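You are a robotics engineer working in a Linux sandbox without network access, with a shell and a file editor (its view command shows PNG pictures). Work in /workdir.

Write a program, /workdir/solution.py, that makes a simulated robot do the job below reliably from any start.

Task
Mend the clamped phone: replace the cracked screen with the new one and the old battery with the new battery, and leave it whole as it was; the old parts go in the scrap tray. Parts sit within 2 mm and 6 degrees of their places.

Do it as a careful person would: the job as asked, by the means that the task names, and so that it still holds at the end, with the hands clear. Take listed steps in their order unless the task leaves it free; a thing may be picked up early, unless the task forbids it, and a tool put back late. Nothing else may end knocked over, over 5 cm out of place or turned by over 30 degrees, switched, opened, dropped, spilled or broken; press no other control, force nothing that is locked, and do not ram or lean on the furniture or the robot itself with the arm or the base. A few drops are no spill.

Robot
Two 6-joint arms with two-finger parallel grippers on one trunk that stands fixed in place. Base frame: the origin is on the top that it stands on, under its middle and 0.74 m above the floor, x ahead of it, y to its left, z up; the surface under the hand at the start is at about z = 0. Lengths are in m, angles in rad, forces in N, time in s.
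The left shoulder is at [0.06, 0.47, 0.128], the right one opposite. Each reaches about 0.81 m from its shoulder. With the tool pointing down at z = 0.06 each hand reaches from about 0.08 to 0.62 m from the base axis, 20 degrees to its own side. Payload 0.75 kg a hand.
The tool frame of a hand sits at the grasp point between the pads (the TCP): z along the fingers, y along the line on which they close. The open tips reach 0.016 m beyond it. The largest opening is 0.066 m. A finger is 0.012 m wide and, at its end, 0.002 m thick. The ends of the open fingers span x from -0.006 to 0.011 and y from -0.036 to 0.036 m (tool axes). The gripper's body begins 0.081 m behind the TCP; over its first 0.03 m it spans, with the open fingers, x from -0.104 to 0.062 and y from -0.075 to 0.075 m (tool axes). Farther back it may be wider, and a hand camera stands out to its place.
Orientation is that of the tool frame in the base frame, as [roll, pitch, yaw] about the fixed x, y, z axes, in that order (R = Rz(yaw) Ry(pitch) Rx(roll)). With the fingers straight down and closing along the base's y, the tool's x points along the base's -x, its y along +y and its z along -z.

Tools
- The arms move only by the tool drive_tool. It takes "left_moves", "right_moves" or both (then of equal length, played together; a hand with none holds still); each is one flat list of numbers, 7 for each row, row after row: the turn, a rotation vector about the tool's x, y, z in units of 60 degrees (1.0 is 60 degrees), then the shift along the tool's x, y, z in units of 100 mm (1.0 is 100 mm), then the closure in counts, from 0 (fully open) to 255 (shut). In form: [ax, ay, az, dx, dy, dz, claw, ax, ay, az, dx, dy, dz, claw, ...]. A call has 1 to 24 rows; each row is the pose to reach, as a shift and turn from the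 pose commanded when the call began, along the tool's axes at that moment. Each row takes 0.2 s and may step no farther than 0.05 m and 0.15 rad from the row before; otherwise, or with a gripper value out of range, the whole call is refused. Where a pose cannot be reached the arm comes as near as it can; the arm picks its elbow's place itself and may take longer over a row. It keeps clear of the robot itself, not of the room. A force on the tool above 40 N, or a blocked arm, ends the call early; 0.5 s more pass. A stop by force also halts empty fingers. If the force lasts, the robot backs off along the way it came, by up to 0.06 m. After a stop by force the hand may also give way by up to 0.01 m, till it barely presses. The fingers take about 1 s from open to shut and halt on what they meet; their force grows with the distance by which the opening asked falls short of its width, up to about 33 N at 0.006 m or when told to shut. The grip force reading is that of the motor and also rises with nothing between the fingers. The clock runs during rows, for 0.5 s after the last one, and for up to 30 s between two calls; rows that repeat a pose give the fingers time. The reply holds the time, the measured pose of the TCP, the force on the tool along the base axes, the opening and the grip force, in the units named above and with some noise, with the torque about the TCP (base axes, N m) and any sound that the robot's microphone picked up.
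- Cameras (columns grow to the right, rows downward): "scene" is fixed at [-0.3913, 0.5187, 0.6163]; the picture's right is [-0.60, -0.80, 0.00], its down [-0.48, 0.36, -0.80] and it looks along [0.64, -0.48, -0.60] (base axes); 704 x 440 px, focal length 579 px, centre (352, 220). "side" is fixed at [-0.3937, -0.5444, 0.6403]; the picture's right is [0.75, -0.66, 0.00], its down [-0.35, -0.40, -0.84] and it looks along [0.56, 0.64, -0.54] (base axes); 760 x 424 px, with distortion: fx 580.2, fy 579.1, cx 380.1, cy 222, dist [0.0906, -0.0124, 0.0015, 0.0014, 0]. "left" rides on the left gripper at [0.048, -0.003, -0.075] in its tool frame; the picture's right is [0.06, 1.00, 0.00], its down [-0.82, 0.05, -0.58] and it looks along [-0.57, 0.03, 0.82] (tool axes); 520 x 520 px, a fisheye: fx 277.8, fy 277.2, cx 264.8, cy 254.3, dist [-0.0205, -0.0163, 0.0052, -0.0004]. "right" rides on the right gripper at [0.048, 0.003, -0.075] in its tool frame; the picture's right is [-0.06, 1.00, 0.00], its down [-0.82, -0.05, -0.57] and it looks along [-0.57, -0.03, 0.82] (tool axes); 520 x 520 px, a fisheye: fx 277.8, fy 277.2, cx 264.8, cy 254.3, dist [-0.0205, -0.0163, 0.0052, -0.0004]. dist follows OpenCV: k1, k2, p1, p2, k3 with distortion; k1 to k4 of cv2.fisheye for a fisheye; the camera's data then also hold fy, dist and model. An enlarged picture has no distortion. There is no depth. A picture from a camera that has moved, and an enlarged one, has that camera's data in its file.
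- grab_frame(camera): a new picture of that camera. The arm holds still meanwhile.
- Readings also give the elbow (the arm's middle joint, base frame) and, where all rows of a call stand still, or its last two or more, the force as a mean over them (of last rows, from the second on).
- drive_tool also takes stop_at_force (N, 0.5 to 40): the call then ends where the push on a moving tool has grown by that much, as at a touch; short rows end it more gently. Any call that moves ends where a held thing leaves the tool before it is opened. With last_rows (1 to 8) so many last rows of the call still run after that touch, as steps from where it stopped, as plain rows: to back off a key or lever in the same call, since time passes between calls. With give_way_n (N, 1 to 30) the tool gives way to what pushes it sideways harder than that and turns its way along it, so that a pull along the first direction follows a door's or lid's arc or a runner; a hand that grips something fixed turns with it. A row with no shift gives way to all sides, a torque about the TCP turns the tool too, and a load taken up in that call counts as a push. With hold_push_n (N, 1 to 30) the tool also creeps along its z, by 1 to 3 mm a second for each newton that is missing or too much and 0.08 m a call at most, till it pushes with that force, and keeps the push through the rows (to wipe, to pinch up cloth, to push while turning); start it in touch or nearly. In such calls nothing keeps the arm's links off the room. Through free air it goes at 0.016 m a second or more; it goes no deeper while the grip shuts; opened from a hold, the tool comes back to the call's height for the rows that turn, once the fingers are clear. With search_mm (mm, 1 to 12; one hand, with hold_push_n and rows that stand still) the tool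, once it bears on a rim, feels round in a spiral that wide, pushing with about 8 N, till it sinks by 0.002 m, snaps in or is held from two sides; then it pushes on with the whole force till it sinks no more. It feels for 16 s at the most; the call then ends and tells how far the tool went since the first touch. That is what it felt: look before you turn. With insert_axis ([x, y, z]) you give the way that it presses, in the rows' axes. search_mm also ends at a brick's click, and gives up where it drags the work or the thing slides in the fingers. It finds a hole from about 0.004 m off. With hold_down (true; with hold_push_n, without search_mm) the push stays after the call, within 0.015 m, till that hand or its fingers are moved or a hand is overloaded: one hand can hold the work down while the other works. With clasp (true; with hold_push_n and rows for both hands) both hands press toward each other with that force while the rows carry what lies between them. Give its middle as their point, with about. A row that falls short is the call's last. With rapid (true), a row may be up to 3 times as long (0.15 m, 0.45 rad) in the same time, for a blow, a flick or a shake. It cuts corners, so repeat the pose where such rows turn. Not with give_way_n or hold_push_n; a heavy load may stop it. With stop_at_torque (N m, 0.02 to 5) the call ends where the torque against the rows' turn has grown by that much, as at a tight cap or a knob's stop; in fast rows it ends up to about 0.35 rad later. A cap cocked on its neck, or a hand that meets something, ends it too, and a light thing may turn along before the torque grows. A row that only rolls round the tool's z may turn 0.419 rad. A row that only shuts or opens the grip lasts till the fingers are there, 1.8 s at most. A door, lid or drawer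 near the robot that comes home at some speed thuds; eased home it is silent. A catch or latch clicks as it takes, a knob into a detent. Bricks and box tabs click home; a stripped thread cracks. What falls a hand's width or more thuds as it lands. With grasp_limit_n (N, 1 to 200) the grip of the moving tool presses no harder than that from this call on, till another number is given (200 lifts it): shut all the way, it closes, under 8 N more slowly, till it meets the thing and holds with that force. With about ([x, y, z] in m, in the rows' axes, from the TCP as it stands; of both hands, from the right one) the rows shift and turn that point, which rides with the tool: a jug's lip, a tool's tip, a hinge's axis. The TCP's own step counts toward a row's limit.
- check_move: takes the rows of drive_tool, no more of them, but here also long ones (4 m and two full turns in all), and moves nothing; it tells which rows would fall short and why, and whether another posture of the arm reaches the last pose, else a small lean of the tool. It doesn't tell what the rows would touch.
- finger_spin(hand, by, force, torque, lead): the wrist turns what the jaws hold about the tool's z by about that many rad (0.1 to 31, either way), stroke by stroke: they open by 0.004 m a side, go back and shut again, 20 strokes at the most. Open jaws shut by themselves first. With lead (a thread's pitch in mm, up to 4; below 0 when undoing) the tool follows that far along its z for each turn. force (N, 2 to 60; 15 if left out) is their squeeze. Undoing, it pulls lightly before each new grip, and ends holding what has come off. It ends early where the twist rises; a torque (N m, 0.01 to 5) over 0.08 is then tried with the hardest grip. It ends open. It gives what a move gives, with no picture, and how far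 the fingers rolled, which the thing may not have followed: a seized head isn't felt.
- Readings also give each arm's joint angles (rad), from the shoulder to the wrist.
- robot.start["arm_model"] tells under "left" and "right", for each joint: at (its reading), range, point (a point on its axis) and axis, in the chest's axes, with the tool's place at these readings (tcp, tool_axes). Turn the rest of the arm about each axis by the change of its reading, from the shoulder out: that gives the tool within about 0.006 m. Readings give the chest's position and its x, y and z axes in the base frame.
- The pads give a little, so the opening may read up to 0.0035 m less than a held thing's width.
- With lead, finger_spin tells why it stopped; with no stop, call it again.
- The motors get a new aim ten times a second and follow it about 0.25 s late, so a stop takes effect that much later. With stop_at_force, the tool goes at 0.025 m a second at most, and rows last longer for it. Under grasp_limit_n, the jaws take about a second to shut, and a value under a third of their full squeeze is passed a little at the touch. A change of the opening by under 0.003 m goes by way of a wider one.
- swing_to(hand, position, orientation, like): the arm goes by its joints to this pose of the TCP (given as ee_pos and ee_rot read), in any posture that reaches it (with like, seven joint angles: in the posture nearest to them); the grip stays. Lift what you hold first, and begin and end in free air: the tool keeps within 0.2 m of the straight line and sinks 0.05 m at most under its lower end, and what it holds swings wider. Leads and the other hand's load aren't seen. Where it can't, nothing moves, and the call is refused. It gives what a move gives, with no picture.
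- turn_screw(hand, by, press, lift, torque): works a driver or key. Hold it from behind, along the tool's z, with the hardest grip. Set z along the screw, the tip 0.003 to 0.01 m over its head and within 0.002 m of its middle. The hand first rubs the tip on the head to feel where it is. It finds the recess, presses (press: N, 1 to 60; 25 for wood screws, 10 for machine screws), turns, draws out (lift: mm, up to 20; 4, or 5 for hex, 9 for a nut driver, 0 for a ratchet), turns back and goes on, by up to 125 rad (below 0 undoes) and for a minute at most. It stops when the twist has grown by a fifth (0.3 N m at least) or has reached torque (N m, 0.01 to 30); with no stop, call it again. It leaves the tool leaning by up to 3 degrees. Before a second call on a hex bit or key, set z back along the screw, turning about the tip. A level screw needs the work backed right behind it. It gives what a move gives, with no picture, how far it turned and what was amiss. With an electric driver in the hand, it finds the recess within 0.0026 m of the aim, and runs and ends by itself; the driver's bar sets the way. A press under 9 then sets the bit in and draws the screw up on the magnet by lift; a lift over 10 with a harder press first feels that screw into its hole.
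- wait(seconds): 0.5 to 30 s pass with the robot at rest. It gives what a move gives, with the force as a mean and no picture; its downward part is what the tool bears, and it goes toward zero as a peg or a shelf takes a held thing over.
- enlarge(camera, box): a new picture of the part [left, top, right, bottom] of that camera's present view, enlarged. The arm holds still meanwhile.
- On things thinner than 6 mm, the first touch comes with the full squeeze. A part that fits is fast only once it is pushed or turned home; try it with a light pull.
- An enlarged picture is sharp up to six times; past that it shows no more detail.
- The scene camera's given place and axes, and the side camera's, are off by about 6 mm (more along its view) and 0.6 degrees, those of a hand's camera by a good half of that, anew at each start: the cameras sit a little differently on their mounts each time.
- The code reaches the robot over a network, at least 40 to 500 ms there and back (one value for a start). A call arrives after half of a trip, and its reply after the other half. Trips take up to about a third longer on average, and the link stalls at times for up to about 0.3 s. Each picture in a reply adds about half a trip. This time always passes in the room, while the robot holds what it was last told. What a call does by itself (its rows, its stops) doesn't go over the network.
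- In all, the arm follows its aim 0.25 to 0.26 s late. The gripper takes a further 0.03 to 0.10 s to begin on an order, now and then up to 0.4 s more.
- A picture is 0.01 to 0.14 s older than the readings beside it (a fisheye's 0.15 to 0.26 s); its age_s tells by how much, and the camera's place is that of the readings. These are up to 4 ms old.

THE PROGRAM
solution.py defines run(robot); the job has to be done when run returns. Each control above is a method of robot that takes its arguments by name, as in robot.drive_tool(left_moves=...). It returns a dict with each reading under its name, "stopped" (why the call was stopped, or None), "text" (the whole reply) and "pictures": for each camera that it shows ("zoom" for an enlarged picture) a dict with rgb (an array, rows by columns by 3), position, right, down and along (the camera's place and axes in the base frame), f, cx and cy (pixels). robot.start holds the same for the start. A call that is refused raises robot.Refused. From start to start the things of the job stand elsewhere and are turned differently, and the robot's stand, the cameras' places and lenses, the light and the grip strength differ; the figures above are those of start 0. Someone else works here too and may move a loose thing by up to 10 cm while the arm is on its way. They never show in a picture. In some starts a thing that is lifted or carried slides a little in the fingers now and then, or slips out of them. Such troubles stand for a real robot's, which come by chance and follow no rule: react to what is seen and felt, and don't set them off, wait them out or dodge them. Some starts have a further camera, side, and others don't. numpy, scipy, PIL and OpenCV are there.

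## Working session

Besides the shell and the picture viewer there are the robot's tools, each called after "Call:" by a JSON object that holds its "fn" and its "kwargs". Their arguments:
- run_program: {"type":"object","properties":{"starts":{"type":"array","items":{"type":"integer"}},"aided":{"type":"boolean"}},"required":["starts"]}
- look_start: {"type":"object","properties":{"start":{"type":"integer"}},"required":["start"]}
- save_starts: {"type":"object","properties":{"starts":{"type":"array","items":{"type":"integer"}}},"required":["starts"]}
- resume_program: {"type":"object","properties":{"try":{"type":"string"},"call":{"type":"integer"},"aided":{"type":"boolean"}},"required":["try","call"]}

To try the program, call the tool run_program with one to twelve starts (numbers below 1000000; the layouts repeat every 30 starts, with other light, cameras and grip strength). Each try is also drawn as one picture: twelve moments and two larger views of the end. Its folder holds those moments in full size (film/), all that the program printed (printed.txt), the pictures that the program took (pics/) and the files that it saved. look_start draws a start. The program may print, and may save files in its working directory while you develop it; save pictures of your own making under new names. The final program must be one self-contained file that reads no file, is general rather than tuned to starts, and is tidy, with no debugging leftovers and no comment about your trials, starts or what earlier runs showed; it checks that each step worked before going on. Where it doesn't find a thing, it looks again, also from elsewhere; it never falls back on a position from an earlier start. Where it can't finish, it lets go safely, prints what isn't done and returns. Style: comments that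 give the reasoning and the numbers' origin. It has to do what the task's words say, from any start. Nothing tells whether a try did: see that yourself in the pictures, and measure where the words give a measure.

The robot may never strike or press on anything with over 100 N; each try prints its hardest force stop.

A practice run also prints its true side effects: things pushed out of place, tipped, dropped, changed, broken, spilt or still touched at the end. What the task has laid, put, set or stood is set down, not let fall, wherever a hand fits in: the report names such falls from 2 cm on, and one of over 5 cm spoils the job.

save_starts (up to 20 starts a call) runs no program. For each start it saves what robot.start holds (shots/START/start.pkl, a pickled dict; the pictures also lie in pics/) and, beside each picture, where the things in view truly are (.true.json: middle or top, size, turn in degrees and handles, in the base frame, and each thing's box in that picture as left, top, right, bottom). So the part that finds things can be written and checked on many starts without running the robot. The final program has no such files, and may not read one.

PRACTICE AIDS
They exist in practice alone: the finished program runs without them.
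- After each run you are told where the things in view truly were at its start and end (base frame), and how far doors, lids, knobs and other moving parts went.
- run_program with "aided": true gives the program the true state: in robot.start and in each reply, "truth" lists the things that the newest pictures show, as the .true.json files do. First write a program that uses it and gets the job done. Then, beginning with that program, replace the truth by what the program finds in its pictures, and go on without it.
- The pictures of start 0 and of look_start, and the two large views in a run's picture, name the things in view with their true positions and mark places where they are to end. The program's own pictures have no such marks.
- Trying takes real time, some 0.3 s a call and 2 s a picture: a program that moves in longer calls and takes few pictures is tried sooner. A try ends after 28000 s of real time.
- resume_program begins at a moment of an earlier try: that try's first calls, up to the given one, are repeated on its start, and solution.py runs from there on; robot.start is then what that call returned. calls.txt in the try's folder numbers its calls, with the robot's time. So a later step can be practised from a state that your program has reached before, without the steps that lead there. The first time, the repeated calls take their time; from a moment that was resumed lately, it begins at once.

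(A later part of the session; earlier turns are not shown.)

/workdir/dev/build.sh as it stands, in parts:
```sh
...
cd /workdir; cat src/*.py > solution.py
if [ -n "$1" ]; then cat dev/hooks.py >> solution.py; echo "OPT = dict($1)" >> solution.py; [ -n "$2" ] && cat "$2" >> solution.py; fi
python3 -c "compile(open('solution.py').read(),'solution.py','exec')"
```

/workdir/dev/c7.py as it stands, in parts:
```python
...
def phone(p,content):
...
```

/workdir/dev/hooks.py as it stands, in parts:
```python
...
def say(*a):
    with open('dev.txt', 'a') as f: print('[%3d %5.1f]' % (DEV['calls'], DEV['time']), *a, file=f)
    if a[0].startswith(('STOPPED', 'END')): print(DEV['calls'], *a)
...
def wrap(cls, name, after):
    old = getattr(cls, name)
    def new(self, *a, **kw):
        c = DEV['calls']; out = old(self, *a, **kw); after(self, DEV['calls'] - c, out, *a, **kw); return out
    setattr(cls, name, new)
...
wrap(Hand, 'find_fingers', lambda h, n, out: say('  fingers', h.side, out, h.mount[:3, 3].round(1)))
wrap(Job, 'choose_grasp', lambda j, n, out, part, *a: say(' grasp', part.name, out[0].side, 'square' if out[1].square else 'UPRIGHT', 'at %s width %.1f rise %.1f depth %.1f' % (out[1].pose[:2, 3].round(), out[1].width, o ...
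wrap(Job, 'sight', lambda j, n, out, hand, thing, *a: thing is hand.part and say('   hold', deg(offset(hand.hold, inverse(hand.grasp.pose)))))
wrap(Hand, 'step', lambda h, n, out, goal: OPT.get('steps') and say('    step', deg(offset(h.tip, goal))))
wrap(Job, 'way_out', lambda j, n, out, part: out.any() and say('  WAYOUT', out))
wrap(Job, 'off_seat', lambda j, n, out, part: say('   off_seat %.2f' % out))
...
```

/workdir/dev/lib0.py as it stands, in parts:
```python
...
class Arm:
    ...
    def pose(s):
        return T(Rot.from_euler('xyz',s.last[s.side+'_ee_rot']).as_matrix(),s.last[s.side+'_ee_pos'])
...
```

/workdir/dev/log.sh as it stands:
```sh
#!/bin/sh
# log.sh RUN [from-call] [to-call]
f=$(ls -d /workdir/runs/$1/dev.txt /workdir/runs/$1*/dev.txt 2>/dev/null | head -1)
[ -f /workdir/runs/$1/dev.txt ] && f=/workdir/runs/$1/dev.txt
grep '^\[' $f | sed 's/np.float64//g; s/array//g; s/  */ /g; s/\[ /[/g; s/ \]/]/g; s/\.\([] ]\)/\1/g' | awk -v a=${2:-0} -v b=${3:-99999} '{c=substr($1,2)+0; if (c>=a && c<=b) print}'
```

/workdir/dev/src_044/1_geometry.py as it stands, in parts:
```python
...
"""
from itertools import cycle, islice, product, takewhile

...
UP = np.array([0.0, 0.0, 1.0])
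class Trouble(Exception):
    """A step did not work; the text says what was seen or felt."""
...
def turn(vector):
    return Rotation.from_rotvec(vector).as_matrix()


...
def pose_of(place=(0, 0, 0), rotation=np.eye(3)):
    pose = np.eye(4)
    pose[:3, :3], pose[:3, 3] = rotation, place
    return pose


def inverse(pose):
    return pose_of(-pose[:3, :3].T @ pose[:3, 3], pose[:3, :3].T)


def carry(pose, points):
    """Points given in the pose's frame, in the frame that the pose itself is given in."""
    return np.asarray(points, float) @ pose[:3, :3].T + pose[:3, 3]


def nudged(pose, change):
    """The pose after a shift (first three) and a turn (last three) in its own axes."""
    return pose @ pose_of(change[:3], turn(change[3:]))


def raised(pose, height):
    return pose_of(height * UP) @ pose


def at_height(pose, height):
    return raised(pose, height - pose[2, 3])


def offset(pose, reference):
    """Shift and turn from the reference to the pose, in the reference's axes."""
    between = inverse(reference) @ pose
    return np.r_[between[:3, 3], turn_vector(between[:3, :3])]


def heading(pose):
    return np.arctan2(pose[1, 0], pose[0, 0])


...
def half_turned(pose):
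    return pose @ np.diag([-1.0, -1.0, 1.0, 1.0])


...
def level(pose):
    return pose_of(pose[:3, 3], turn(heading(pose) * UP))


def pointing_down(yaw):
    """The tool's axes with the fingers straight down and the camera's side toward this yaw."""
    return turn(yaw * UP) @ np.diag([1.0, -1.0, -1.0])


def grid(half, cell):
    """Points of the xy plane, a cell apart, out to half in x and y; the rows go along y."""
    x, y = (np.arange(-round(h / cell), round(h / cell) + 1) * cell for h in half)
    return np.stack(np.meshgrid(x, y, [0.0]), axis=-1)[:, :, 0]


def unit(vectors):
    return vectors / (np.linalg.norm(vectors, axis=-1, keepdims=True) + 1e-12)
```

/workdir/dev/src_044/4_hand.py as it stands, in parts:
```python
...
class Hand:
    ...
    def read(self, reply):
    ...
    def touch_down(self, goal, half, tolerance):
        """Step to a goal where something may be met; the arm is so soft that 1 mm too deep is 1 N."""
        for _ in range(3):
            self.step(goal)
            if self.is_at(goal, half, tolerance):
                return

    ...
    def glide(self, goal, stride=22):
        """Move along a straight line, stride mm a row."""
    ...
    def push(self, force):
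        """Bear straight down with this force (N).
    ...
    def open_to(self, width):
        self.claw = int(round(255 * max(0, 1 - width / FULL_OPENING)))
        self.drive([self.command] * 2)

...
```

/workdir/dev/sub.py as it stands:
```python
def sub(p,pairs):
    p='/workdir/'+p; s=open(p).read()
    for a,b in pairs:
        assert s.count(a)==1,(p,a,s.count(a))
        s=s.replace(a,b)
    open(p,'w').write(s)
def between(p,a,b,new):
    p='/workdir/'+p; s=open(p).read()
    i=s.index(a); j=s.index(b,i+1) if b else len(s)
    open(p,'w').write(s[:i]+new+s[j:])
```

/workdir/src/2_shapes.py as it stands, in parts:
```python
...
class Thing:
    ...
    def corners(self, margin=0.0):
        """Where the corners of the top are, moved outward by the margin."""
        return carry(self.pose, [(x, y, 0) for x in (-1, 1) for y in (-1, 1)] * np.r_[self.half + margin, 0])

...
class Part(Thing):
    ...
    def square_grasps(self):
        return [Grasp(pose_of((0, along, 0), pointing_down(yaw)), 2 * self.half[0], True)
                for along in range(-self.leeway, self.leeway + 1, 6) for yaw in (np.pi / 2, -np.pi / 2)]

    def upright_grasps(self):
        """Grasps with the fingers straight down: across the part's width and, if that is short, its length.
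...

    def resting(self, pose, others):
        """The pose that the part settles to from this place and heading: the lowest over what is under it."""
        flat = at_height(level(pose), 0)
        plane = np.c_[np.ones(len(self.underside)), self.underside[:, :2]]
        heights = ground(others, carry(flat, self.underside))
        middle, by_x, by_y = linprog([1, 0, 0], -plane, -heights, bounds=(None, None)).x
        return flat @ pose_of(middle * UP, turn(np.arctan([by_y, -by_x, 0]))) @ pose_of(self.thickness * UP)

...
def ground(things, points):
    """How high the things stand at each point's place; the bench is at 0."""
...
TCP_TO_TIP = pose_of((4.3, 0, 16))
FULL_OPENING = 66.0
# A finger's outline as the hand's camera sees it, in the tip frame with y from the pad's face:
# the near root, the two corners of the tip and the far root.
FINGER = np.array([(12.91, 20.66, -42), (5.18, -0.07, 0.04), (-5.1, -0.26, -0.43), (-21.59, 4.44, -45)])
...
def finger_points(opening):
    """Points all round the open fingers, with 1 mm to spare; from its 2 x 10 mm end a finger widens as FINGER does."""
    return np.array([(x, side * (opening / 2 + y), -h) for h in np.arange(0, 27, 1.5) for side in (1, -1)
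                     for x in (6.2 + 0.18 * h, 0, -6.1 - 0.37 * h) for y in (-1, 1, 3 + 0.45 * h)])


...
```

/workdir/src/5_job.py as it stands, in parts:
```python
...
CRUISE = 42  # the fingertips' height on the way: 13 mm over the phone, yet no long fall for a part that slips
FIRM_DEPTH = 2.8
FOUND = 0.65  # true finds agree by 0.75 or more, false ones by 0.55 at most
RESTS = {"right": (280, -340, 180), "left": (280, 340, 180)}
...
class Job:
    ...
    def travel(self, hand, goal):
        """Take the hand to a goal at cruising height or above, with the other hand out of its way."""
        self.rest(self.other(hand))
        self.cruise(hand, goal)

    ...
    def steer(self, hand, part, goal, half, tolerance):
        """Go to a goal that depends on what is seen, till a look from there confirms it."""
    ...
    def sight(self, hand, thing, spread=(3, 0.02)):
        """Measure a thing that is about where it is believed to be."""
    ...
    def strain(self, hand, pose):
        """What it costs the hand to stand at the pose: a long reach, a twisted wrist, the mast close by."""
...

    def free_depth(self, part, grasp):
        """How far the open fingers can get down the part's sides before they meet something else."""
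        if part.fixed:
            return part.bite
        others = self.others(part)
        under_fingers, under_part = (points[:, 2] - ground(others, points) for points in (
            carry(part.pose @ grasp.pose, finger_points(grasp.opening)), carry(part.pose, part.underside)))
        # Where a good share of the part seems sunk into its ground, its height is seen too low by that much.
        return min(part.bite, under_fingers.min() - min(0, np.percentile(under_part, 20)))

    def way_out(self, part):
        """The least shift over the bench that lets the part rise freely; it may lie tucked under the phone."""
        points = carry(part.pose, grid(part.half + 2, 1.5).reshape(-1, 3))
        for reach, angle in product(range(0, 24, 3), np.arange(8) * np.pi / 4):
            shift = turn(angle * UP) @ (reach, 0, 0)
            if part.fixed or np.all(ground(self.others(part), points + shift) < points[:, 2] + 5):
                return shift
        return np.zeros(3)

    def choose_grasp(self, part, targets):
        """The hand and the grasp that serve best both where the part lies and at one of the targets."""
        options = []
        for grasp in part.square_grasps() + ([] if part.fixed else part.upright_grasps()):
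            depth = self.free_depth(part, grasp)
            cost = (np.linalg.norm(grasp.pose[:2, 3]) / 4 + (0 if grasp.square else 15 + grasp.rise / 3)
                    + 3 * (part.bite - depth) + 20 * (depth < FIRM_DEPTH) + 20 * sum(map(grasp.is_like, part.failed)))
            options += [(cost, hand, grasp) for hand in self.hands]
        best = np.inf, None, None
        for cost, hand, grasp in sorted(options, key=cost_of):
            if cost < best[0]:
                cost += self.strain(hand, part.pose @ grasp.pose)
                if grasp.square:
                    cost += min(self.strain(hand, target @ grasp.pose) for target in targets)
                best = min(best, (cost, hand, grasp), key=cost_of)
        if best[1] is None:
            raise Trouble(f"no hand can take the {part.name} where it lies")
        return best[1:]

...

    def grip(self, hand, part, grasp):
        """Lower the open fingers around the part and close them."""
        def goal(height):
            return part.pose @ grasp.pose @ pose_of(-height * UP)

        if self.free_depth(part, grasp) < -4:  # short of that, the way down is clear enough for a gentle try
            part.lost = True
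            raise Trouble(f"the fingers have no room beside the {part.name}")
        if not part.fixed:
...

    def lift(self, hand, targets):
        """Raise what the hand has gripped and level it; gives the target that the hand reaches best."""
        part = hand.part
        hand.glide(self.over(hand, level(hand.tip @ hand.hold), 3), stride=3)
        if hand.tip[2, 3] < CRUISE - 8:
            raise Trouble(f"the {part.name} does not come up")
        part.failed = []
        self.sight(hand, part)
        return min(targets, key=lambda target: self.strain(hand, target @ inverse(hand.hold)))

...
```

Call:
{"fn": "resume_program", "kwargs": {"try": "042_start14", "call": 780, "aided": true}}

```text
start 14: the program ran to its end; ended at 1434 s after 91 calls; force stops 2, the hardest at 42 N; side effects: none; picture: runs/045_start14/film.png
truly, at the start (base frame, m): new battery middle [0.28, 0.205, 0.014], turned -74.0 degrees; new screen middle [0.226, -0.024, 0.007], turned 76.0 degrees; cracked screen middle [0.293, -0.04, 0.027], turned -90.0 degrees; scrap top [0.318, -0.285, 0.004], turned -90.0 degrees; parts board middle [0.239, 0.195, 0.006], turned -74.0 degrees; parts board middle [0.433, -0.04, 0.006], turned -90.0 degrees; scrap tray middle [0.318, -0.285, 0.012], turned -90.0 degrees; leaflet middle [0.612, -0.115, 0.133], turned -93.0 degrees; earpiece middle [0.325, 0.47, 0.007], turned -90.0 degrees; key mat middle [0.261, 0.475, 0.015], turned -90.0 degrees; front shell middle [0.386, 0.515, 0.011], turned -90.0 degrees; parts board middle [0.323, 0.515, 0.006], turned -90.0 degrees
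truly, at the end (base frame, m): new battery middle [0.293, -0.045, 0.023], turned -90.0 degrees; connector bracket middle [0.288, -0.006, 0.025], turned -92.0 degrees; coil plate middle [0.248, -0.153, 0.006], turned -93.0 degrees; new screen middle [0.293, -0.04, 0.027], turned -90.0 degrees; cracked screen middle [0.297, -0.285, 0.007], turned -90.0 degrees; old battery middle [0.352, -0.281, 0.006], turned -90.0 degrees; scrap top [0.318, -0.285, 0.004], turned -90.0 degrees; scrap tray middle [0.318, -0.285, 0.012], turned -90.0 degrees; key mat middle [0.261, 0.475, 0.015], turned -90.0 degrees; earpiece middle [0.325, 0.47, 0.007], turned -90.0 degrees; parts board middle [0.239, 0.195, 0.006], turned -74.0 degrees; parts board middle [0.323, 0.515, 0.006], turned -90.0 degrees; front shell middle [0.386, 0.515, 0.011], turned -90.0 degrees; display window middle [0.325, 0.555, 0.013], turned -90.0 degrees; small display middle [0.261, 0.56, 0.014], turned -90.0 degrees; parts board middle [0.433, -0.04, 0.006], turned -90.0 degrees
/workdir/runs/042_start14/state9_780.pkl 0.5198699583106413
781 STOPPED stopped in row 5 (right hand): the force on the tool passed its limit at 42 N (the readings are from after the stop); the commanded pose is now the measured one
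Trying again: stopped in row 5 (right hand): the force on the tool passed its limit at 42 N (the readings are from after the stop); the commanded pose is now the measured one.
The phone is mended.
871 END cpu 7
```

Call:
{"fn": "resume_program", "kwargs": {"try": "042_start14", "call": 811, "aided": true}}

```text
start 14: the program ran to its end; ended at 2136 s after 321 calls; force stops 2, the hardest at 42 N; side effects: none; picture: runs/046_start14/film.png
truly, at the start (base frame, m): new battery middle [0.28, 0.205, 0.014], turned -74.0 degrees; new screen middle [0.226, -0.024, 0.007], turned 76.0 degrees; cracked screen middle [0.293, -0.04, 0.027], turned -90.0 degrees; scrap top [0.318, -0.285, 0.004], turned -90.0 degrees; parts board middle [0.239, 0.195, 0.006], turned -74.0 degrees; parts board middle [0.433, -0.04, 0.006], turned -90.0 degrees; scrap tray middle [0.318, -0.285, 0.012], turned -90.0 degrees; leaflet middle [0.612, -0.115, 0.133], turned -93.0 degrees; earpiece middle [0.325, 0.47, 0.007], turned -90.0 degrees; key mat middle [0.261, 0.475, 0.015], turned -90.0 degrees; front shell middle [0.386, 0.515, 0.011], turned -90.0 degrees; parts board middle [0.323, 0.515, 0.006], turned -90.0 degrees
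truly, at the end (base frame, m): new battery middle [0.293, -0.044, 0.023], turned -90.0 degrees; connector bracket middle [0.293, -0.005, 0.026], turned -90.0 degrees; coil plate middle [0.248, -0.153, 0.006], turned -93.0 degrees; new screen middle [0.234, -0.025, 0.007], turned 82.0 degrees; cracked screen middle [0.297, -0.285, 0.007], turned -90.0 degrees; old battery middle [0.352, -0.281, 0.006], turned -90.0 degrees; scrap top [0.318, -0.285, 0.004], turned -90.0 degrees; scrap tray middle [0.318, -0.285, 0.012], turned -90.0 degrees; key mat middle [0.261, 0.475, 0.015], turned -90.0 degrees; earpiece middle [0.325, 0.47, 0.007], turned -90.0 degrees; parts board middle [0.239, 0.195, 0.006], turned -74.0 degrees; parts board middle [0.323, 0.515, 0.006], turned -90.0 degrees; front shell middle [0.386, 0.515, 0.011], turned -90.0 degrees; display window middle [0.325, 0.555, 0.013], turned -90.0 degrees; small display middle [0.261, 0.56, 0.014], turned -90.0 degrees; parts board middle [0.433, -0.04, 0.006], turned -90.0 degrees
/workdir/runs/042_start14/state9_811.pkl 0.016913277792436832
Trying again: the fingers have no room beside the new screen.
Trying again: the fingers have no room beside the new screen.
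Trying again: the fingers have no room beside the new screen.
Trying again: the fingers have no room beside the new screen.
Trying again: the fingers have no room beside the new screen.
Trying again: the fingers have no room beside the new screen.
Trying again: the fingers have no room beside the new screen.
Trying again: the fingers have no room beside the new screen.
Not done: put on the new screen.
1132 END cpu 275
```

Call:
{"fn": "resume_program", "kwargs": {"try": "030_start27", "call": 41, "aided": true}}

```text
start 27: the program ran to its end; ended at 420 s after 165 calls; force stops 0; side effects: none; picture: runs/047_start27/film.png
truly, at the start (base frame, m): new battery middle [0.188, 0.256, 0.014], turned -82.0 degrees; new screen middle [0.131, -0.009, 0.006], turned -82.0 degrees; cracked screen middle [0.193, 0.06, 0.027], turned -90.0 degrees; scrap top [0.218, -0.185, 0.004], turned -90.0 degrees; parts board middle [0.333, 0.06, 0.006], turned -90.0 degrees; leaflet middle [0.522, 0.117, 0.133], turned -89.0 degrees; scrap tray middle [0.218, -0.185, 0.012], turned -90.0 degrees; parts board middle [0.147, 0.252, 0.006], turned -82.0 degrees; earpiece middle [0.225, 0.57, 0.007], turned -90.0 degrees; front shell middle [0.286, 0.615, 0.011], turned -90.0 degrees; key mat middle [0.161, 0.575, 0.015], turned -90.0 degrees
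truly, at the end (base frame, m): new battery middle [0.188, 0.256, 0.014], turned -82.0 degrees; connector bracket middle [0.193, 0.095, 0.025], turned -90.0 degrees; coil plate middle [0.193, 0.049, 0.025], turned -90.0 degrees; new screen middle [0.131, -0.009, 0.006], turned -82.0 degrees; cracked screen middle [0.198, -0.185, 0.007], turned -90.0 degrees; old battery middle [0.193, 0.056, 0.023], turned -90.0 degrees; scrap top [0.218, -0.185, 0.004], turned -90.0 degrees; scrap tray middle [0.218, -0.185, 0.012], turned -90.0 degrees; parts board middle [0.147, 0.252, 0.006], turned -82.0 degrees; earpiece middle [0.225, 0.57, 0.007], turned -90.0 degrees; key mat middle [0.161, 0.575, 0.015], turned -90.0 degrees; front shell middle [0.286, 0.615, 0.011], turned -90.0 degrees; leaflet middle [0.522, 0.117, 0.133], turned -89.0 degrees; parts board middle [0.333, 0.06, 0.006], turned -90.0 degrees; parts board middle [0.223, 0.615, 0.006], turned -90.0 degrees; display window middle [0.225, 0.655, 0.013], turned -90.0 degrees
/workdir/runs/030_start27/state1_41.pkl 0.009741195715820957
Trying again: the cracked screen is nowhere to be seen.
Trying again: the cracked screen is not where it was.
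Trying again: the cracked screen is nowhere to be seen.
The phone is mended.
206 END cpu 100
```

```bash
cd /workdir; dev/log.sh 045_start14 0 830 | grep -v 'glide\|errors\|follow clamp' | cut -c1-170;  dev/log.sh 046_start14 0 870 | grep -v 'glide\|errors\|follow clamp\|search' | cut -c1-170; dev/log.sh 047_start27 0 185 | grep -v 'glide\|errors\|follow clamp' | cut -c1-150
```

```text
[780 0.0] ==== STEP 9 put on the new screen
[780 0.0] grasp new screen right square at [0 36] width 59.6 rise 0.0 depth 4.1
[781 1284.4] STOPPED stopped in row 5 (right hand): the force on the tool passed its limit at 42 N (the readings are from after the stop); the commanded pose is now the m
[782 1285.9] !!!! TROUBLE stopped in row 5 (right hand): the force on the tool passed its limit at 42 N (the readings are from after the stop); the commanded pose is now 
[784 1292.9] open right 11.8 -> 6.0 0.1
[786 1297.2] open right 66.0 -> 65.2 0.0
[788 1299.4] open left 66.0 -> 65.8 0.1
[788 1299.4] ==== STEP 9 put on the new screen
[804 1325.2] search new screen 0.93 (([230.2, -19.7, 9.9]), (166.9), (4.6)) [0.227, -0.023, 0.007]
[804 1325.2] JOINT new screen 0.90 (([230.1, -19.7, 9.9]), (166.9), (5.9)) [[0.227, -0.023, 0.007], 77.0, 6]
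[804 1325.2] grasp new screen right square at [0 24] width 59.6 rise 0.0 depth 4.2
[808 1336.3] open right 65.6 -> 65.2 0.0
[811 1337.6] follow new screen 0.90 moved [0.02 0.15 -0.14] [0.1 -0.1 -0] in clamp [-65.99 17.39 9.71] [-8.5 -0.8 166.7]
[811 1337.6] grasp new screen right square at [0 24] width 59.6 rise 0.0 depth 4.0
[816 1344.3] follow new screen 0.92 moved [0.03 -0.09 -0.13] [-0.1 -0 -0] in clamp [-65.99 17.48 9.58] [-8.4 -0.9 166.6]
[820 1353.0] settle right 4 [0.43 0.26 0.83] [-0.2 0.1 0.1]
[823 1354.3] follow new screen 0.93 moved [0.03 -0.05 -0.1] [0 0.1 -0] in clamp [-66.01 17.54 9.48] [-8.6 -0.9 166.6]
[824 1357.3] touch right 1 [-1.09 0.47 0.52] [-0 -0.2 0]
[828 1359.8] follow new screen 0.94 moved [0.02 -0.15 -0.1] [-0 0.1 -0.1] in clamp [-65.98 17.69 9.38] [-8.7 -0.8 166.5]
[828 1359.8] WAYOUT [-6.36 6.36 0]
[829 1363.0] open right 0 -> 58.5 32.7
[811 0.0] ==== STEP 9 put on the new screen
[824 1354.0] JOINT new screen 0.38 (([221.1, -23.3, 7.5]), (-172.3), (27.6)) [[0.234, -0.025, 0.007], 82.0, 7]
[845 1412.2] JOINT new screen 0.84 (([236.9, -22.3, 10.1]), (171.9), (6.2)) [[0.234, -0.025, 0.007], 82.0, 7]
[845 1412.2] grasp new screen right square at [0 -6] width 59.6 rise 0.0 depth -7.5
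[849 1446.7] open right 65.6 -> 65.2 0.1
[856 1453.2] follow new screen 0.80 moved [0.08 0.51 -0.02] [-0.1 0.4 0.1] in clamp [-59.28 14.41 10.08] [-10 -1 171.8]
[856 1453.2] grasp new screen right square at [0 -6] width 59.6 rise 0.0 depth -7.3
[856 1453.2] !!!! TROUBLE the fingers have no room beside the new screen
[858 1457.6] open right 66.0 -> 65.2 0.0
[860 1459.8] open left 66.0 -> 65.7 0.0
[860 1459.8] ==== STEP 9 put on the new screen
[41 0.0] ==== STEP 1 scrap the cracked screen
[54 91.5] search cracked screen 0.23 (([158.4, 41 , 26.2]), (144.1), (21.6)) [0.19, -0.022, 0.024]
[54 91.5] search cracked screen 0.54 (([202.9, -6 , 33.1]), (-0.8), (7.0)) [0.19, -0.022, 0.024]
[54 91.5] search cracked screen 0.47 (([199.8, 61.9, 26]), (4.2), (1.6)) [0.19, -0.022, 0.024]
[54 91.5] search cracked screen 0.50 (([151.3, -0.7, 10.2]), (0.6), (42.2)) [0.19, -0.022, 0.024]
[54 91.5] search cracked screen 0.33 (([155.4, 49.7, 24.8]), (99.8), (19.1)) [0.19, -0.022, 0.024]
[54 91.5] search cracked screen 0.76 (([184.3, -20.3, 39.5]), (2.8), (6.2)) [0.19, -0.022, 0.024]
[54 91.5] search cracked screen 0.53 (([203.1, -23.6, 29.1]), (178.1), (2.8)) [0.19, -0.022, 0.024]
[54 91.5] search cracked screen 0.65 (([203.6, -7.9, 27.4]), (-1.7), (3.1)) [0.19, -0.022, 0.024]
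[54 91.5] search cracked screen 0.73 (([204 , 67.5, 24.3]), (1.4), (1.2)) [0.19, -0.022, 0.024]
[54 91.5] JOINT cracked screen 0.54 (([185.5, -20.1, 38.5]), (3.1), (6.8)) [[0.19, -0.022, 0.024], -85.0, 9]
[57 111.6] search cracked screen 0.65 (([201.7, -16.2, 33.5]), (-1.7), (1.0)) [0.19, -0.022, 0.024]
[60 117.5] search cracked screen 0.00 None [0.19, -0.022, 0.024]
[63 124.3] search cracked screen 0.65 (([134.7, -24.4, 10.2]), (7.7), (2.6)) [0.19, -0.022, 0.024]
[67 134.0] search cracked screen 0.00 None [0.19, -0.022, 0.024]
[70 140.1] search cracked screen 0.61 (([201.3, -18.6, 33.9]), (176.9), (3.1)) [0.19, -0.022, 0.024]
[76 150.7] search cracked screen 0.00 None [0.19, -0.022, 0.024]
[79 158.6] search cracked screen 0.44 (([2 , -0 , 5.9]), (22.6), (5.5)) [0.19, -0.022, 0.024]
[83 166.1] search cracked screen 0.47 (([139.6, -4 , 16.3]), (5.5), (23.8)) [0.19, -0.022, 0.024]
[83 166.1] !!!! TROUBLE the cracked screen is nowhere to be seen
[85 170.1] open right 66.0 -> 65.9 0.1
[87 172.1] open left 66.0 -> 66.1 0.0
[87 172.1] ==== STEP 1 scrap the cracked screen
[98 191.0] search cracked screen 0.47 (([127.1, 18.1, 7.8]), (7.7), (0.3)) [0.19, -0.022, 0.024]
[98 191.0] search cracked screen 0.48 (([127.1, 20.3, 10.1]), (-172.7), (1.9)) [0.19, -0.022, 0.024]
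[98 191.0] search cracked screen 0.47 (([198.6, 80.2, 29.9]), (7.5), (0.5)) [0.19, -0.022, 0.024]
[98 191.0] search cracked screen 0.28 (([201.7, -5 , 30.3]), (0.3), (5.6)) [0.19, -0.022, 0.024]
[98 191.0] search cracked screen 0.43 (([201.4, -5.7, 24.7]), (177.1), (6.9)) [0.19, -0.022, 0.024]
[98 191.0] search cracked screen 0.44 (([198.8, 59.7, 27.5]), (3.2), (1.8)) [0.19, -0.022, 0.024]
[98 191.0] search cracked screen 0.33 (([141.4, -2.8, 9.4]), (9.2), (0.2)) [0.19, -0.022, 0.024]
[98 191.0] search cracked screen 0.28 (([155.4, 49.9, 24.3]), (99.5), (19.1)) [0.19, -0.022, 0.024]
[98 191.0] search cracked screen 0.77 (([184.4, -20.5, 39]), (2.8), (6.3)) [0.19, -0.022, 0.024]
[98 191.0] JOINT cracked screen 0.65 (([189 , -19.4, 30]), (4.7), (8.5)) [[0.19, -0.022, 0.024], -85.0, 9]
[98 191.0] grasp cracked screen right square at [0 0] width 59.6 rise 0.0 depth 4.2
[102 218.0] open right 65.6 -> 65.9 0.1
[105 219.1] follow cracked screen 0.44 moved [9.51 0.97 -1.74] [2.3 -0.9 -1.1] in clamp [5.87 -80.67 27.56] [8.7 4.7 3.5]
[105 219.1] !!!! TROUBLE the cracked screen is not where it was
[107 222.1] open right 66.0 -> 65.9 0.0
[109 224.1] open left 66.0 -> 66.1 0.0
[109 224.1] ==== STEP 1 scrap the cracked screen
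[121 243.3] search cracked screen 0.58 (([199.9, -16.2, 27.1]), (177.1), (0.5)) [0.19, -0.022, 0.024]
[121 243.3] search cracked screen 0.64 (([199.1, -29.3, 26.8]), (177.5), (1.9)) [0.19, -0.022, 0.024]
[121 243.3] search cracked screen 0.61 (([200.2, -16.4, 29.2]), (176.8), (0.0)) [0.19, -0.022, 0.024]
[121 243.3] search cracked screen 0.40 (([125 , 27.2, 9.1]), (-172.7), (1.4)) [0.19, -0.022, 0.024]
[121 243.3] search cracked screen 0.45 (([126 , 20.3, 10.1]), (7.3), (1.3)) [0.19, -0.022, 0.024]
[121 243.3] search cracked screen 0.41 (([133.1, -25.8, 22.7]), (-172.6), (0.8)) [0.19, -0.022, 0.024]
[121 243.3] search cracked screen 0.21 (([172.3, 22.9, 27.3]), (83.7), (3.5)) [0.19, -0.022, 0.024]
[121 243.3] search cracked screen 0.40 (([201.4, -2.3, 24.5]), (178.3), (6.3)) [0.19, -0.022, 0.024]
[121 243.3] search cracked screen 0.59 (([200.7, -25 , 25.7]), (177.7), (3.7)) [0.19, -0.022, 0.024]
[121 243.3] JOINT cracked screen 0.50 (([199.4, -26.8, 24.5]), (177.0), (10.0)) [[0.19, -0.022, 0.024], -85.0, 9]
[125 263.0] search cracked screen 0.65 (([202.6, -19.3, 36.6]), (-1.9), (1.9)) [0.19, -0.022, 0.024]
[129 270.9] search cracked screen 0.00 None [0.19, -0.022, 0.024]
[132 277.8] search cracked screen 0.63 (([134.3, -26 , 11.6]), (7.7), (2.5)) [0.19, -0.022, 0.024]
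[137 288.7] search cracked screen 0.00 None [0.19, -0.022, 0.024]
[140 294.1] search cracked screen 0.53 (([201.8, -22.8, 31]), (176.8), (4.2)) [0.19, -0.022, 0.024]
[143 300.8] search cracked screen 0.00 None [0.19, -0.022, 0.024]
[146 307.9] search cracked screen 0.65 (([181 , -16.2, 34.6]), (3.7), (3.9)) [0.19, -0.022, 0.024]
[150 315.8] search cracked screen 0.60 (([139.7, -3 , 11.8]), (7.0), (24.1)) [0.19, -0.022, 0.024]
[150 315.8] !!!! TROUBLE the cracked screen is nowhere to be seen
[152 319.9] open right 66.0 -> 65.9 0.1
[154 321.8] open left 66.0 -> 66.1 0.0
[154 321.8] ==== STEP 1 scrap the cracked screen
[165 342.1] search cracked screen 0.41 (([144.8, -2.9, 12.5]), (4.1), (32.6)) [0.19, -0.022, 0.024]
[165 342.1] search cracked screen 0.79 (([190.2, -18.2, 22.5]), (2.7), (2.1)) [0.19, -0.022, 0.024]
[165 342.1] search cracked screen 0.75 (([184.1, -19.7, 38.9]), (2.7), (5.5)) [0.19, -0.022, 0.024]
[165 342.1] search cracked screen 0.56 (([200.5, -17.7, 29.3]), (-3.5), (4.0)) [0.19, -0.022, 0.024]
[165 342.1] search cracked screen 0.62 (([199.3, -29.3, 25.5]), (178.2), (1.9)) [0.19, -0.022, 0.024]
[165 342.1] search cracked screen 0.67 (([199.6, -29.2, 27.6]), (177.5), (1.1)) [0.19, -0.022, 0.024]
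[165 342.1] search cracked screen 0.44 (([126.4, 19.3, 9.7]), (7.6), (0.2)) [0.19, -0.022, 0.024]
[165 342.1] search cracked screen 0.51 (([161.5, 30.8, 19]), (97.6), (4.8)) [0.19, -0.022, 0.024]
[165 342.1] search cracked screen 0.43 (([132.3, -25 , 16.2]), (-171.2), (9.5)) [0.19, -0.022, 0.024]
[165 342.1] JOINT cracked screen 0.77 (([188.4, -18.8, 24.7]), (3.9), (11.5)) [[0.19, -0.022, 0.024], -85.0, 9]
[165 342.1] grasp cracked screen right square at [0 0] width 59.6 rise 0.0 depth 4.2
[169 369.7] open right 65.6 -> 65.9 0.1
[172 370.9] follow cracked screen 0.62 moved [-0.22 -1.72 -1.96] [0.8 -0.4 0.2] in clamp [-3.86 -83.4 22.5] [11.2 -5.4 4.9]
[172 370.9] grasp cracked screen right square at [0 0] width 59.6 rise 0.0 depth 4.2
[177 376.4] follow cracked screen 0.65 moved [0.79 1 2.32] [-1.7 0.6 0.1] in clamp [-3.37 -82.82 25.03] [9.4 -4.8 5]
[178 379.1] settle right 1 [-0.09 -0.21 -0.57] [0.1 -0.2 -0.1]
[181 380.3] follow cracked screen 0.67 moved [0.04 -0.06 0.18] [0 0.8 -0] in clamp [-3.34 -82.91 25.21] [9.4 -4 5]
[182 382.7] touch right 1 [-0.78 1.16 0.05] [0 -0.1 -0]
[185 385.1] follow cracked screen 0.70 moved [0.03 0.26 0.22] [-0.2 0.4 -0] in clamp [-3.34 -82.69 25.47] [9.1 -3.6 5]
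```

```bash
cd /workdir; python3 - <<'E'
exec(open('/workdir/dev/sub.py').read())
between('src/5_job.py','    def grip(self','    def lift(self','''    def plan_shove(self, part):
        """The shortest push along the part that gives the fingers room: the tips' first pose and their shift."""
        lying = part.pose
        for reach, way in product((15, 30, 45, 60), (1, -1)):
            shift = way * reach * unit(lying[:3, 1] * (1, 1, 0))
            rear = carry(lying, (0, -way * max((-way * shape.points[:, 1]).max() for shape in part.shapes), 0))
            start = at_height(pose_of(rear - 8 * unit(shift), pointing_down(heading(lying))), 0)
            swept = np.vstack([carry(start, finger_points(0)) + share * shift for share in np.linspace(0, 1, 7)])
            floor = max(0, (ground(self.others(part), swept) - swept[:, 2]).max())
            moved = copy(part)
            moved.pose = pose_of(shift) @ lying
            if floor < rear[2] - 2.5 and any(self.free_depth(moved, grasp, self.others(part)) > FIRM_DEPTH
                                             for grasp in moved.grasps()):
                return raised(start, floor), shift
        return None, None

    def shove(self, part):
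        """Push a part that lies against the clamp along its length, if that helps; gives whether it was done."""
        start, shift = self.plan_shove(part)
        if start is None or part.pose[2, 3] > 20:  # on the phone it would be pushed against the other parts
            return False
        hand, start = min(product(self.hands, (start, half_turned(start))), key=lambda pair: self.strain(*pair))
        self.travel(hand, at_height(start, CRUISE))
        self.sight(hand, part)
        hand.open_to(0)
        part.lost, part.failed = True, []
        hand.glide(raised(start, 8), stride=8)
        hand.touch_down(start, (2, 5), (2, 2, 1))
        hand.glide(pose_of(shift + 6 * unit(shift)) @ start, stride=3)  # the first 6 mm close the gap
        hand.glide(raised(pose_of(shift) @ start, 8), stride=4)
        return True

    def straddle(self, hand, part, grasp):
        """Lower the open fingers around the part."""
        def goal(height):
            return part.pose @ grasp.pose @ pose_of(-height * UP)

        tips = grasp.width / 2, 5
        hand.glide(goal(grasp.rise + 8))
        self.sight(hand, part)
        self.steer(hand, part, lambda: goal(grasp.rise + 3), tips, (0.7, 1.2, 1.0))
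        if not part.fixed:
            part.failed.append(grasp)  # till it has worked
        for _ in range(2):
            hand.touch_down(goal(-part.bite), tips, (1.5, 2, 0.6))
            self.sight(hand, part)
            depth = offset(hand.tip, goal(0))[2]
            if abs(depth - part.bite) < 0.7:
                break
        # Where the tips have landed on what the part lies on, the depth is seen as 2.7 to 3.7 mm.
        # A slanting hand lands on one finger, and if it bears down it sinks as that finger closes its 3 mm.
        gain = np.clip(part.bite - depth, 0, 3 * abs(goal(0)[2, 1]))
        if not 2.2 - gain < depth < part.bite + 0.9:
            raise Trouble(f"the fingertips are {depth:.1f} mm down the sides of the {part.name}")
        if gain > 0.6:
            hand.push(2)

    def grip(self, hand, part, grasp):
        """Close the fingers on the part and draw it out from under whatever overhangs it."""
        depth = self.free_depth(part, grasp, self.others(part))
        # Down to -4 mm the way is clear enough for a gentle try.
        if (depth < 1.5 or any(map(grasp.is_like, part.failed))) and self.shove(part) or depth < -4:
            part.lost = True
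            raise Trouble(f"the fingers had no room beside the {part.name}")
        self.straddle(hand, part, grasp)
        way_out, part.fixed = self.way_out(part), False
        hand.open_to(0)
        if not -4 < hand.opening - grasp.width < 1 + grasp.rise / 2:  # the pads give by up to 3.5 mm
            part.lost = True
            raise Trouble(f"the fingers closed to {hand.opening:.1f} mm on the {part.name}")
        if grasp.square:  # the pads have centred the part and turned it square to themselves
            miss = offset(part.pose @ grasp.pose, hand.tip) * (1, 0, 1, 1, 1, 0)
            hand.hold = nudged(np.eye(4), miss) @ inverse(grasp.pose)
        else:  # it is carried as if it lay level on its lowest corner
            hand.hold = inverse(hand.tip) @ at_height(level(part.pose), part.corners()[:, 2].min())
        hand.part, hand.grasp, hand.taken_at = part, grasp, pose_of(way_out) @ hand.tip
        if way_out.any():
            hand.glide(raised(hand.taken_at, 1), stride=2)

''')
sub('src/5_job.py',[
('''    def free_depth(self, part, grasp):
        """How far the open fingers can get down the part's sides before they meet something else."""
        if part.fixed:
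            return part.bite
        others = self.others(part)
        under_fingers, under_part = (points[:, 2] - ground(others, points) for points in (
            carry(part.pose @ grasp.pose, finger_points(grasp.opening)), carry(part.pose, part.underside)))
        # Where a good share of the part seems sunk into its ground, its height is seen too low by that much.
        return min(part.bite, under_fingers.min() - min(0, np.percentile(under_part, 20)))

''',''),
('''    def way_out(self, part):
        """The least shift over the bench that lets the part rise freely; it may lie tucked under the phone."""
        points = carry(part.pose, grid(part.half + 2, 1.5).reshape(-1, 3))
        for reach, angle in product(range(0, 24, 3), np.arange(8) * np.pi / 4):
            shift = turn(angle * UP) @ (reach, 0, 0)
            if part.fixed or np.all(ground(self.others(part), points + shift) < points[:, 2] + 5):
                return shift
        return np.zeros(3)

''',''),
("""        for grasp in part.square_grasps() + ([] if part.fixed else part.upright_grasps()):
            depth = self.free_depth(part, grasp)
""","""        for grasp in part.grasps():
            depth = part.free_depth(grasp, self.others(part))
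"""),
("depth = self.free_depth(part, grasp, self.others(part))","depth = part.free_depth(grasp, self.others(part))"),
("self.way_out(part), False","part.way_out(self.others(part)), False"),
("""        start, shift = self.plan_shove(part)
        if start is None or part.pose[2, 3] > 20:  # on the phone it would be pushed against the other parts
""","""        start, shift = part.best_shove(self.others(part))
        if start is None or part.pose[2, 3] > 20:  # on the phone it would be pushed against the other parts
"""),
("FIRM_DEPTH = 2.8\n",""),
])
between('src/5_job.py','    def plan_shove(self','    def shove(self','')
sub('src/2_shapes.py',[
("    def resting(self, pose, others):",'''    def grasps(self):
        return self.square_grasps() + ([] if self.fixed else self.upright_grasps())

    def free_depth(self, grasp, others):
        """How far the open fingers can get down the part's sides before they meet something else."""
        if self.fixed:
            return self.bite
        under_fingers, under_part = (points[:, 2] - ground(others, points) for points in (
            carry(self.pose @ grasp.pose, finger_points(grasp.opening)), carry(self.pose, self.underside)))
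        # Where a good share of the part seems sunk into its ground, its height is seen too low by that much.
        return min(self.bite, under_fingers.min() - min(0, np.percentile(under_part, 20)))

    def way_out(self, others):
        """The least shift over the bench that lets the part rise freely; it may lie tucked under the phone."""
        points = carry(self.pose, grid(self.half + 2, 1.5).reshape(-1, 3))
        for reach, angle in product(range(0, 24, 3), np.arange(8) * np.pi / 4):
            shift = turn(angle * UP) @ (reach, 0, 0)
            if self.fixed or np.all(ground(others, points + shift) < points[:, 2] + 5):
                return shift
        return np.zeros(3)

    def best_shove(self, others):
        """The shortest push along the part after which it can be gripped: the shut tips' first pose, and the shift."""
        moved = copy(self)
        for reach, way in product((15, 30, 45, 60), (1, -1)):
            shift = way * reach * unit(self.pose[:3, 1] * (1, 1, 0))
            rear = carry(self.pose, (0, way * min((way * shape.points[:, 1]).min() for shape in self.shapes), 0))
            start = at_height(pose_of(rear - 8 * unit(shift), pointing_down(heading(self.pose))), 0)
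            swept = np.vstack([carry(start, finger_points(0)) + share * shift for share in np.linspace(0, 1, 7)])
            floor = (ground(others, swept) - swept[:, 2]).max()
            moved.pose = pose_of(shift) @ self.pose
            if floor < rear[2] - 2.5 and any(moved.free_depth(grasp, others) > FIRM_DEPTH for grasp in moved.grasps()):
                return raised(start, floor), shift
        return None, None

    def resting(self, pose, others):'''),
("FULL_OPENING = 66.0\n","FULL_OPENING = 66.0\nFIRM_DEPTH = 2.8  # tips that reach less far down a part's sides may squeeze it out\n"),
])
sub('src/1_geometry.py',[("from itertools import","from copy import copy\nfrom itertools import")])
sub('dev/hooks.py',[("wrap(Job, 'way_out', lambda j, n, out, part: out.any()","wrap(Part, 'best_shove', lambda j, n, out, o: say('  SHOVE', out[0] is not None and (out[0][:3, 3].round(), out[1].round())))\nwrap(Part, 'way_out', lambda j, n, out, o: out.any()"),("j.free_depth(part, out[1])","part.free_depth(out[1], j.others(part))")])
E
dev/build.sh "draw=1,draw_below=0.8,auto=['042_start14/state9_811']"
```

```text
(no output)
```

Call:
{"fn": "resume_program", "kwargs": {"try": "042_start14", "call": 811, "aided": true}}

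```text
start 14: the program ran to its end; ended at 1641 s after 154 calls; force stops 0; side effects: none; picture: runs/048_start14/film.png
truly, at the start (base frame, m): new battery middle [0.28, 0.205, 0.014], turned -74.0 degrees; new screen middle [0.226, -0.024, 0.007], turned 76.0 degrees; cracked screen middle [0.293, -0.04, 0.027], turned -90.0 degrees; scrap top [0.318, -0.285, 0.004], turned -90.0 degrees; parts board middle [0.239, 0.195, 0.006], turned -74.0 degrees; parts board middle [0.433, -0.04, 0.006], turned -90.0 degrees; scrap tray middle [0.318, -0.285, 0.012], turned -90.0 degrees; leaflet middle [0.612, -0.115, 0.133], turned -93.0 degrees; earpiece middle [0.325, 0.47, 0.007], turned -90.0 degrees; key mat middle [0.261, 0.475, 0.015], turned -90.0 degrees; front shell middle [0.386, 0.515, 0.011], turned -90.0 degrees; parts board middle [0.323, 0.515, 0.006], turned -90.0 degrees
truly, at the end (base frame, m): new battery middle [0.293, -0.044, 0.023], turned -90.0 degrees; connector bracket middle [0.293, -0.005, 0.025], turned -90.0 degrees; coil plate middle [0.248, -0.157, 0.006], turned -90.0 degrees; new screen middle [0.293, -0.04, 0.027], turned -90.0 degrees; cracked screen middle [0.297, -0.285, 0.007], turned -90.0 degrees; old battery middle [0.352, -0.281, 0.006], turned -90.0 degrees; scrap top [0.318, -0.285, 0.004], turned -90.0 degrees; scrap tray middle [0.318, -0.285, 0.012], turned -90.0 degrees; key mat middle [0.261, 0.475, 0.015], turned -90.0 degrees; parts board middle [0.239, 0.195, 0.006], turned -74.0 degrees; parts board middle [0.323, 0.515, 0.006], turned -90.0 degrees; front shell middle [0.386, 0.515, 0.011], turned -90.0 degrees; display window middle [0.325, 0.555, 0.013], turned -90.0 degrees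; small display middle [0.261, 0.56, 0.014], turned -90.0 degrees; parts board middle [0.433, -0.04, 0.006], turned -90.0 degrees; leaflet middle [0.612, -0.115, 0.133], turned -93.0 degrees
/workdir/runs/042_start14/state9_811.pkl 0.016913277792436832
Trying again: the fingers had no room beside the new screen.
The phone is mended.
965 END cpu 50
```

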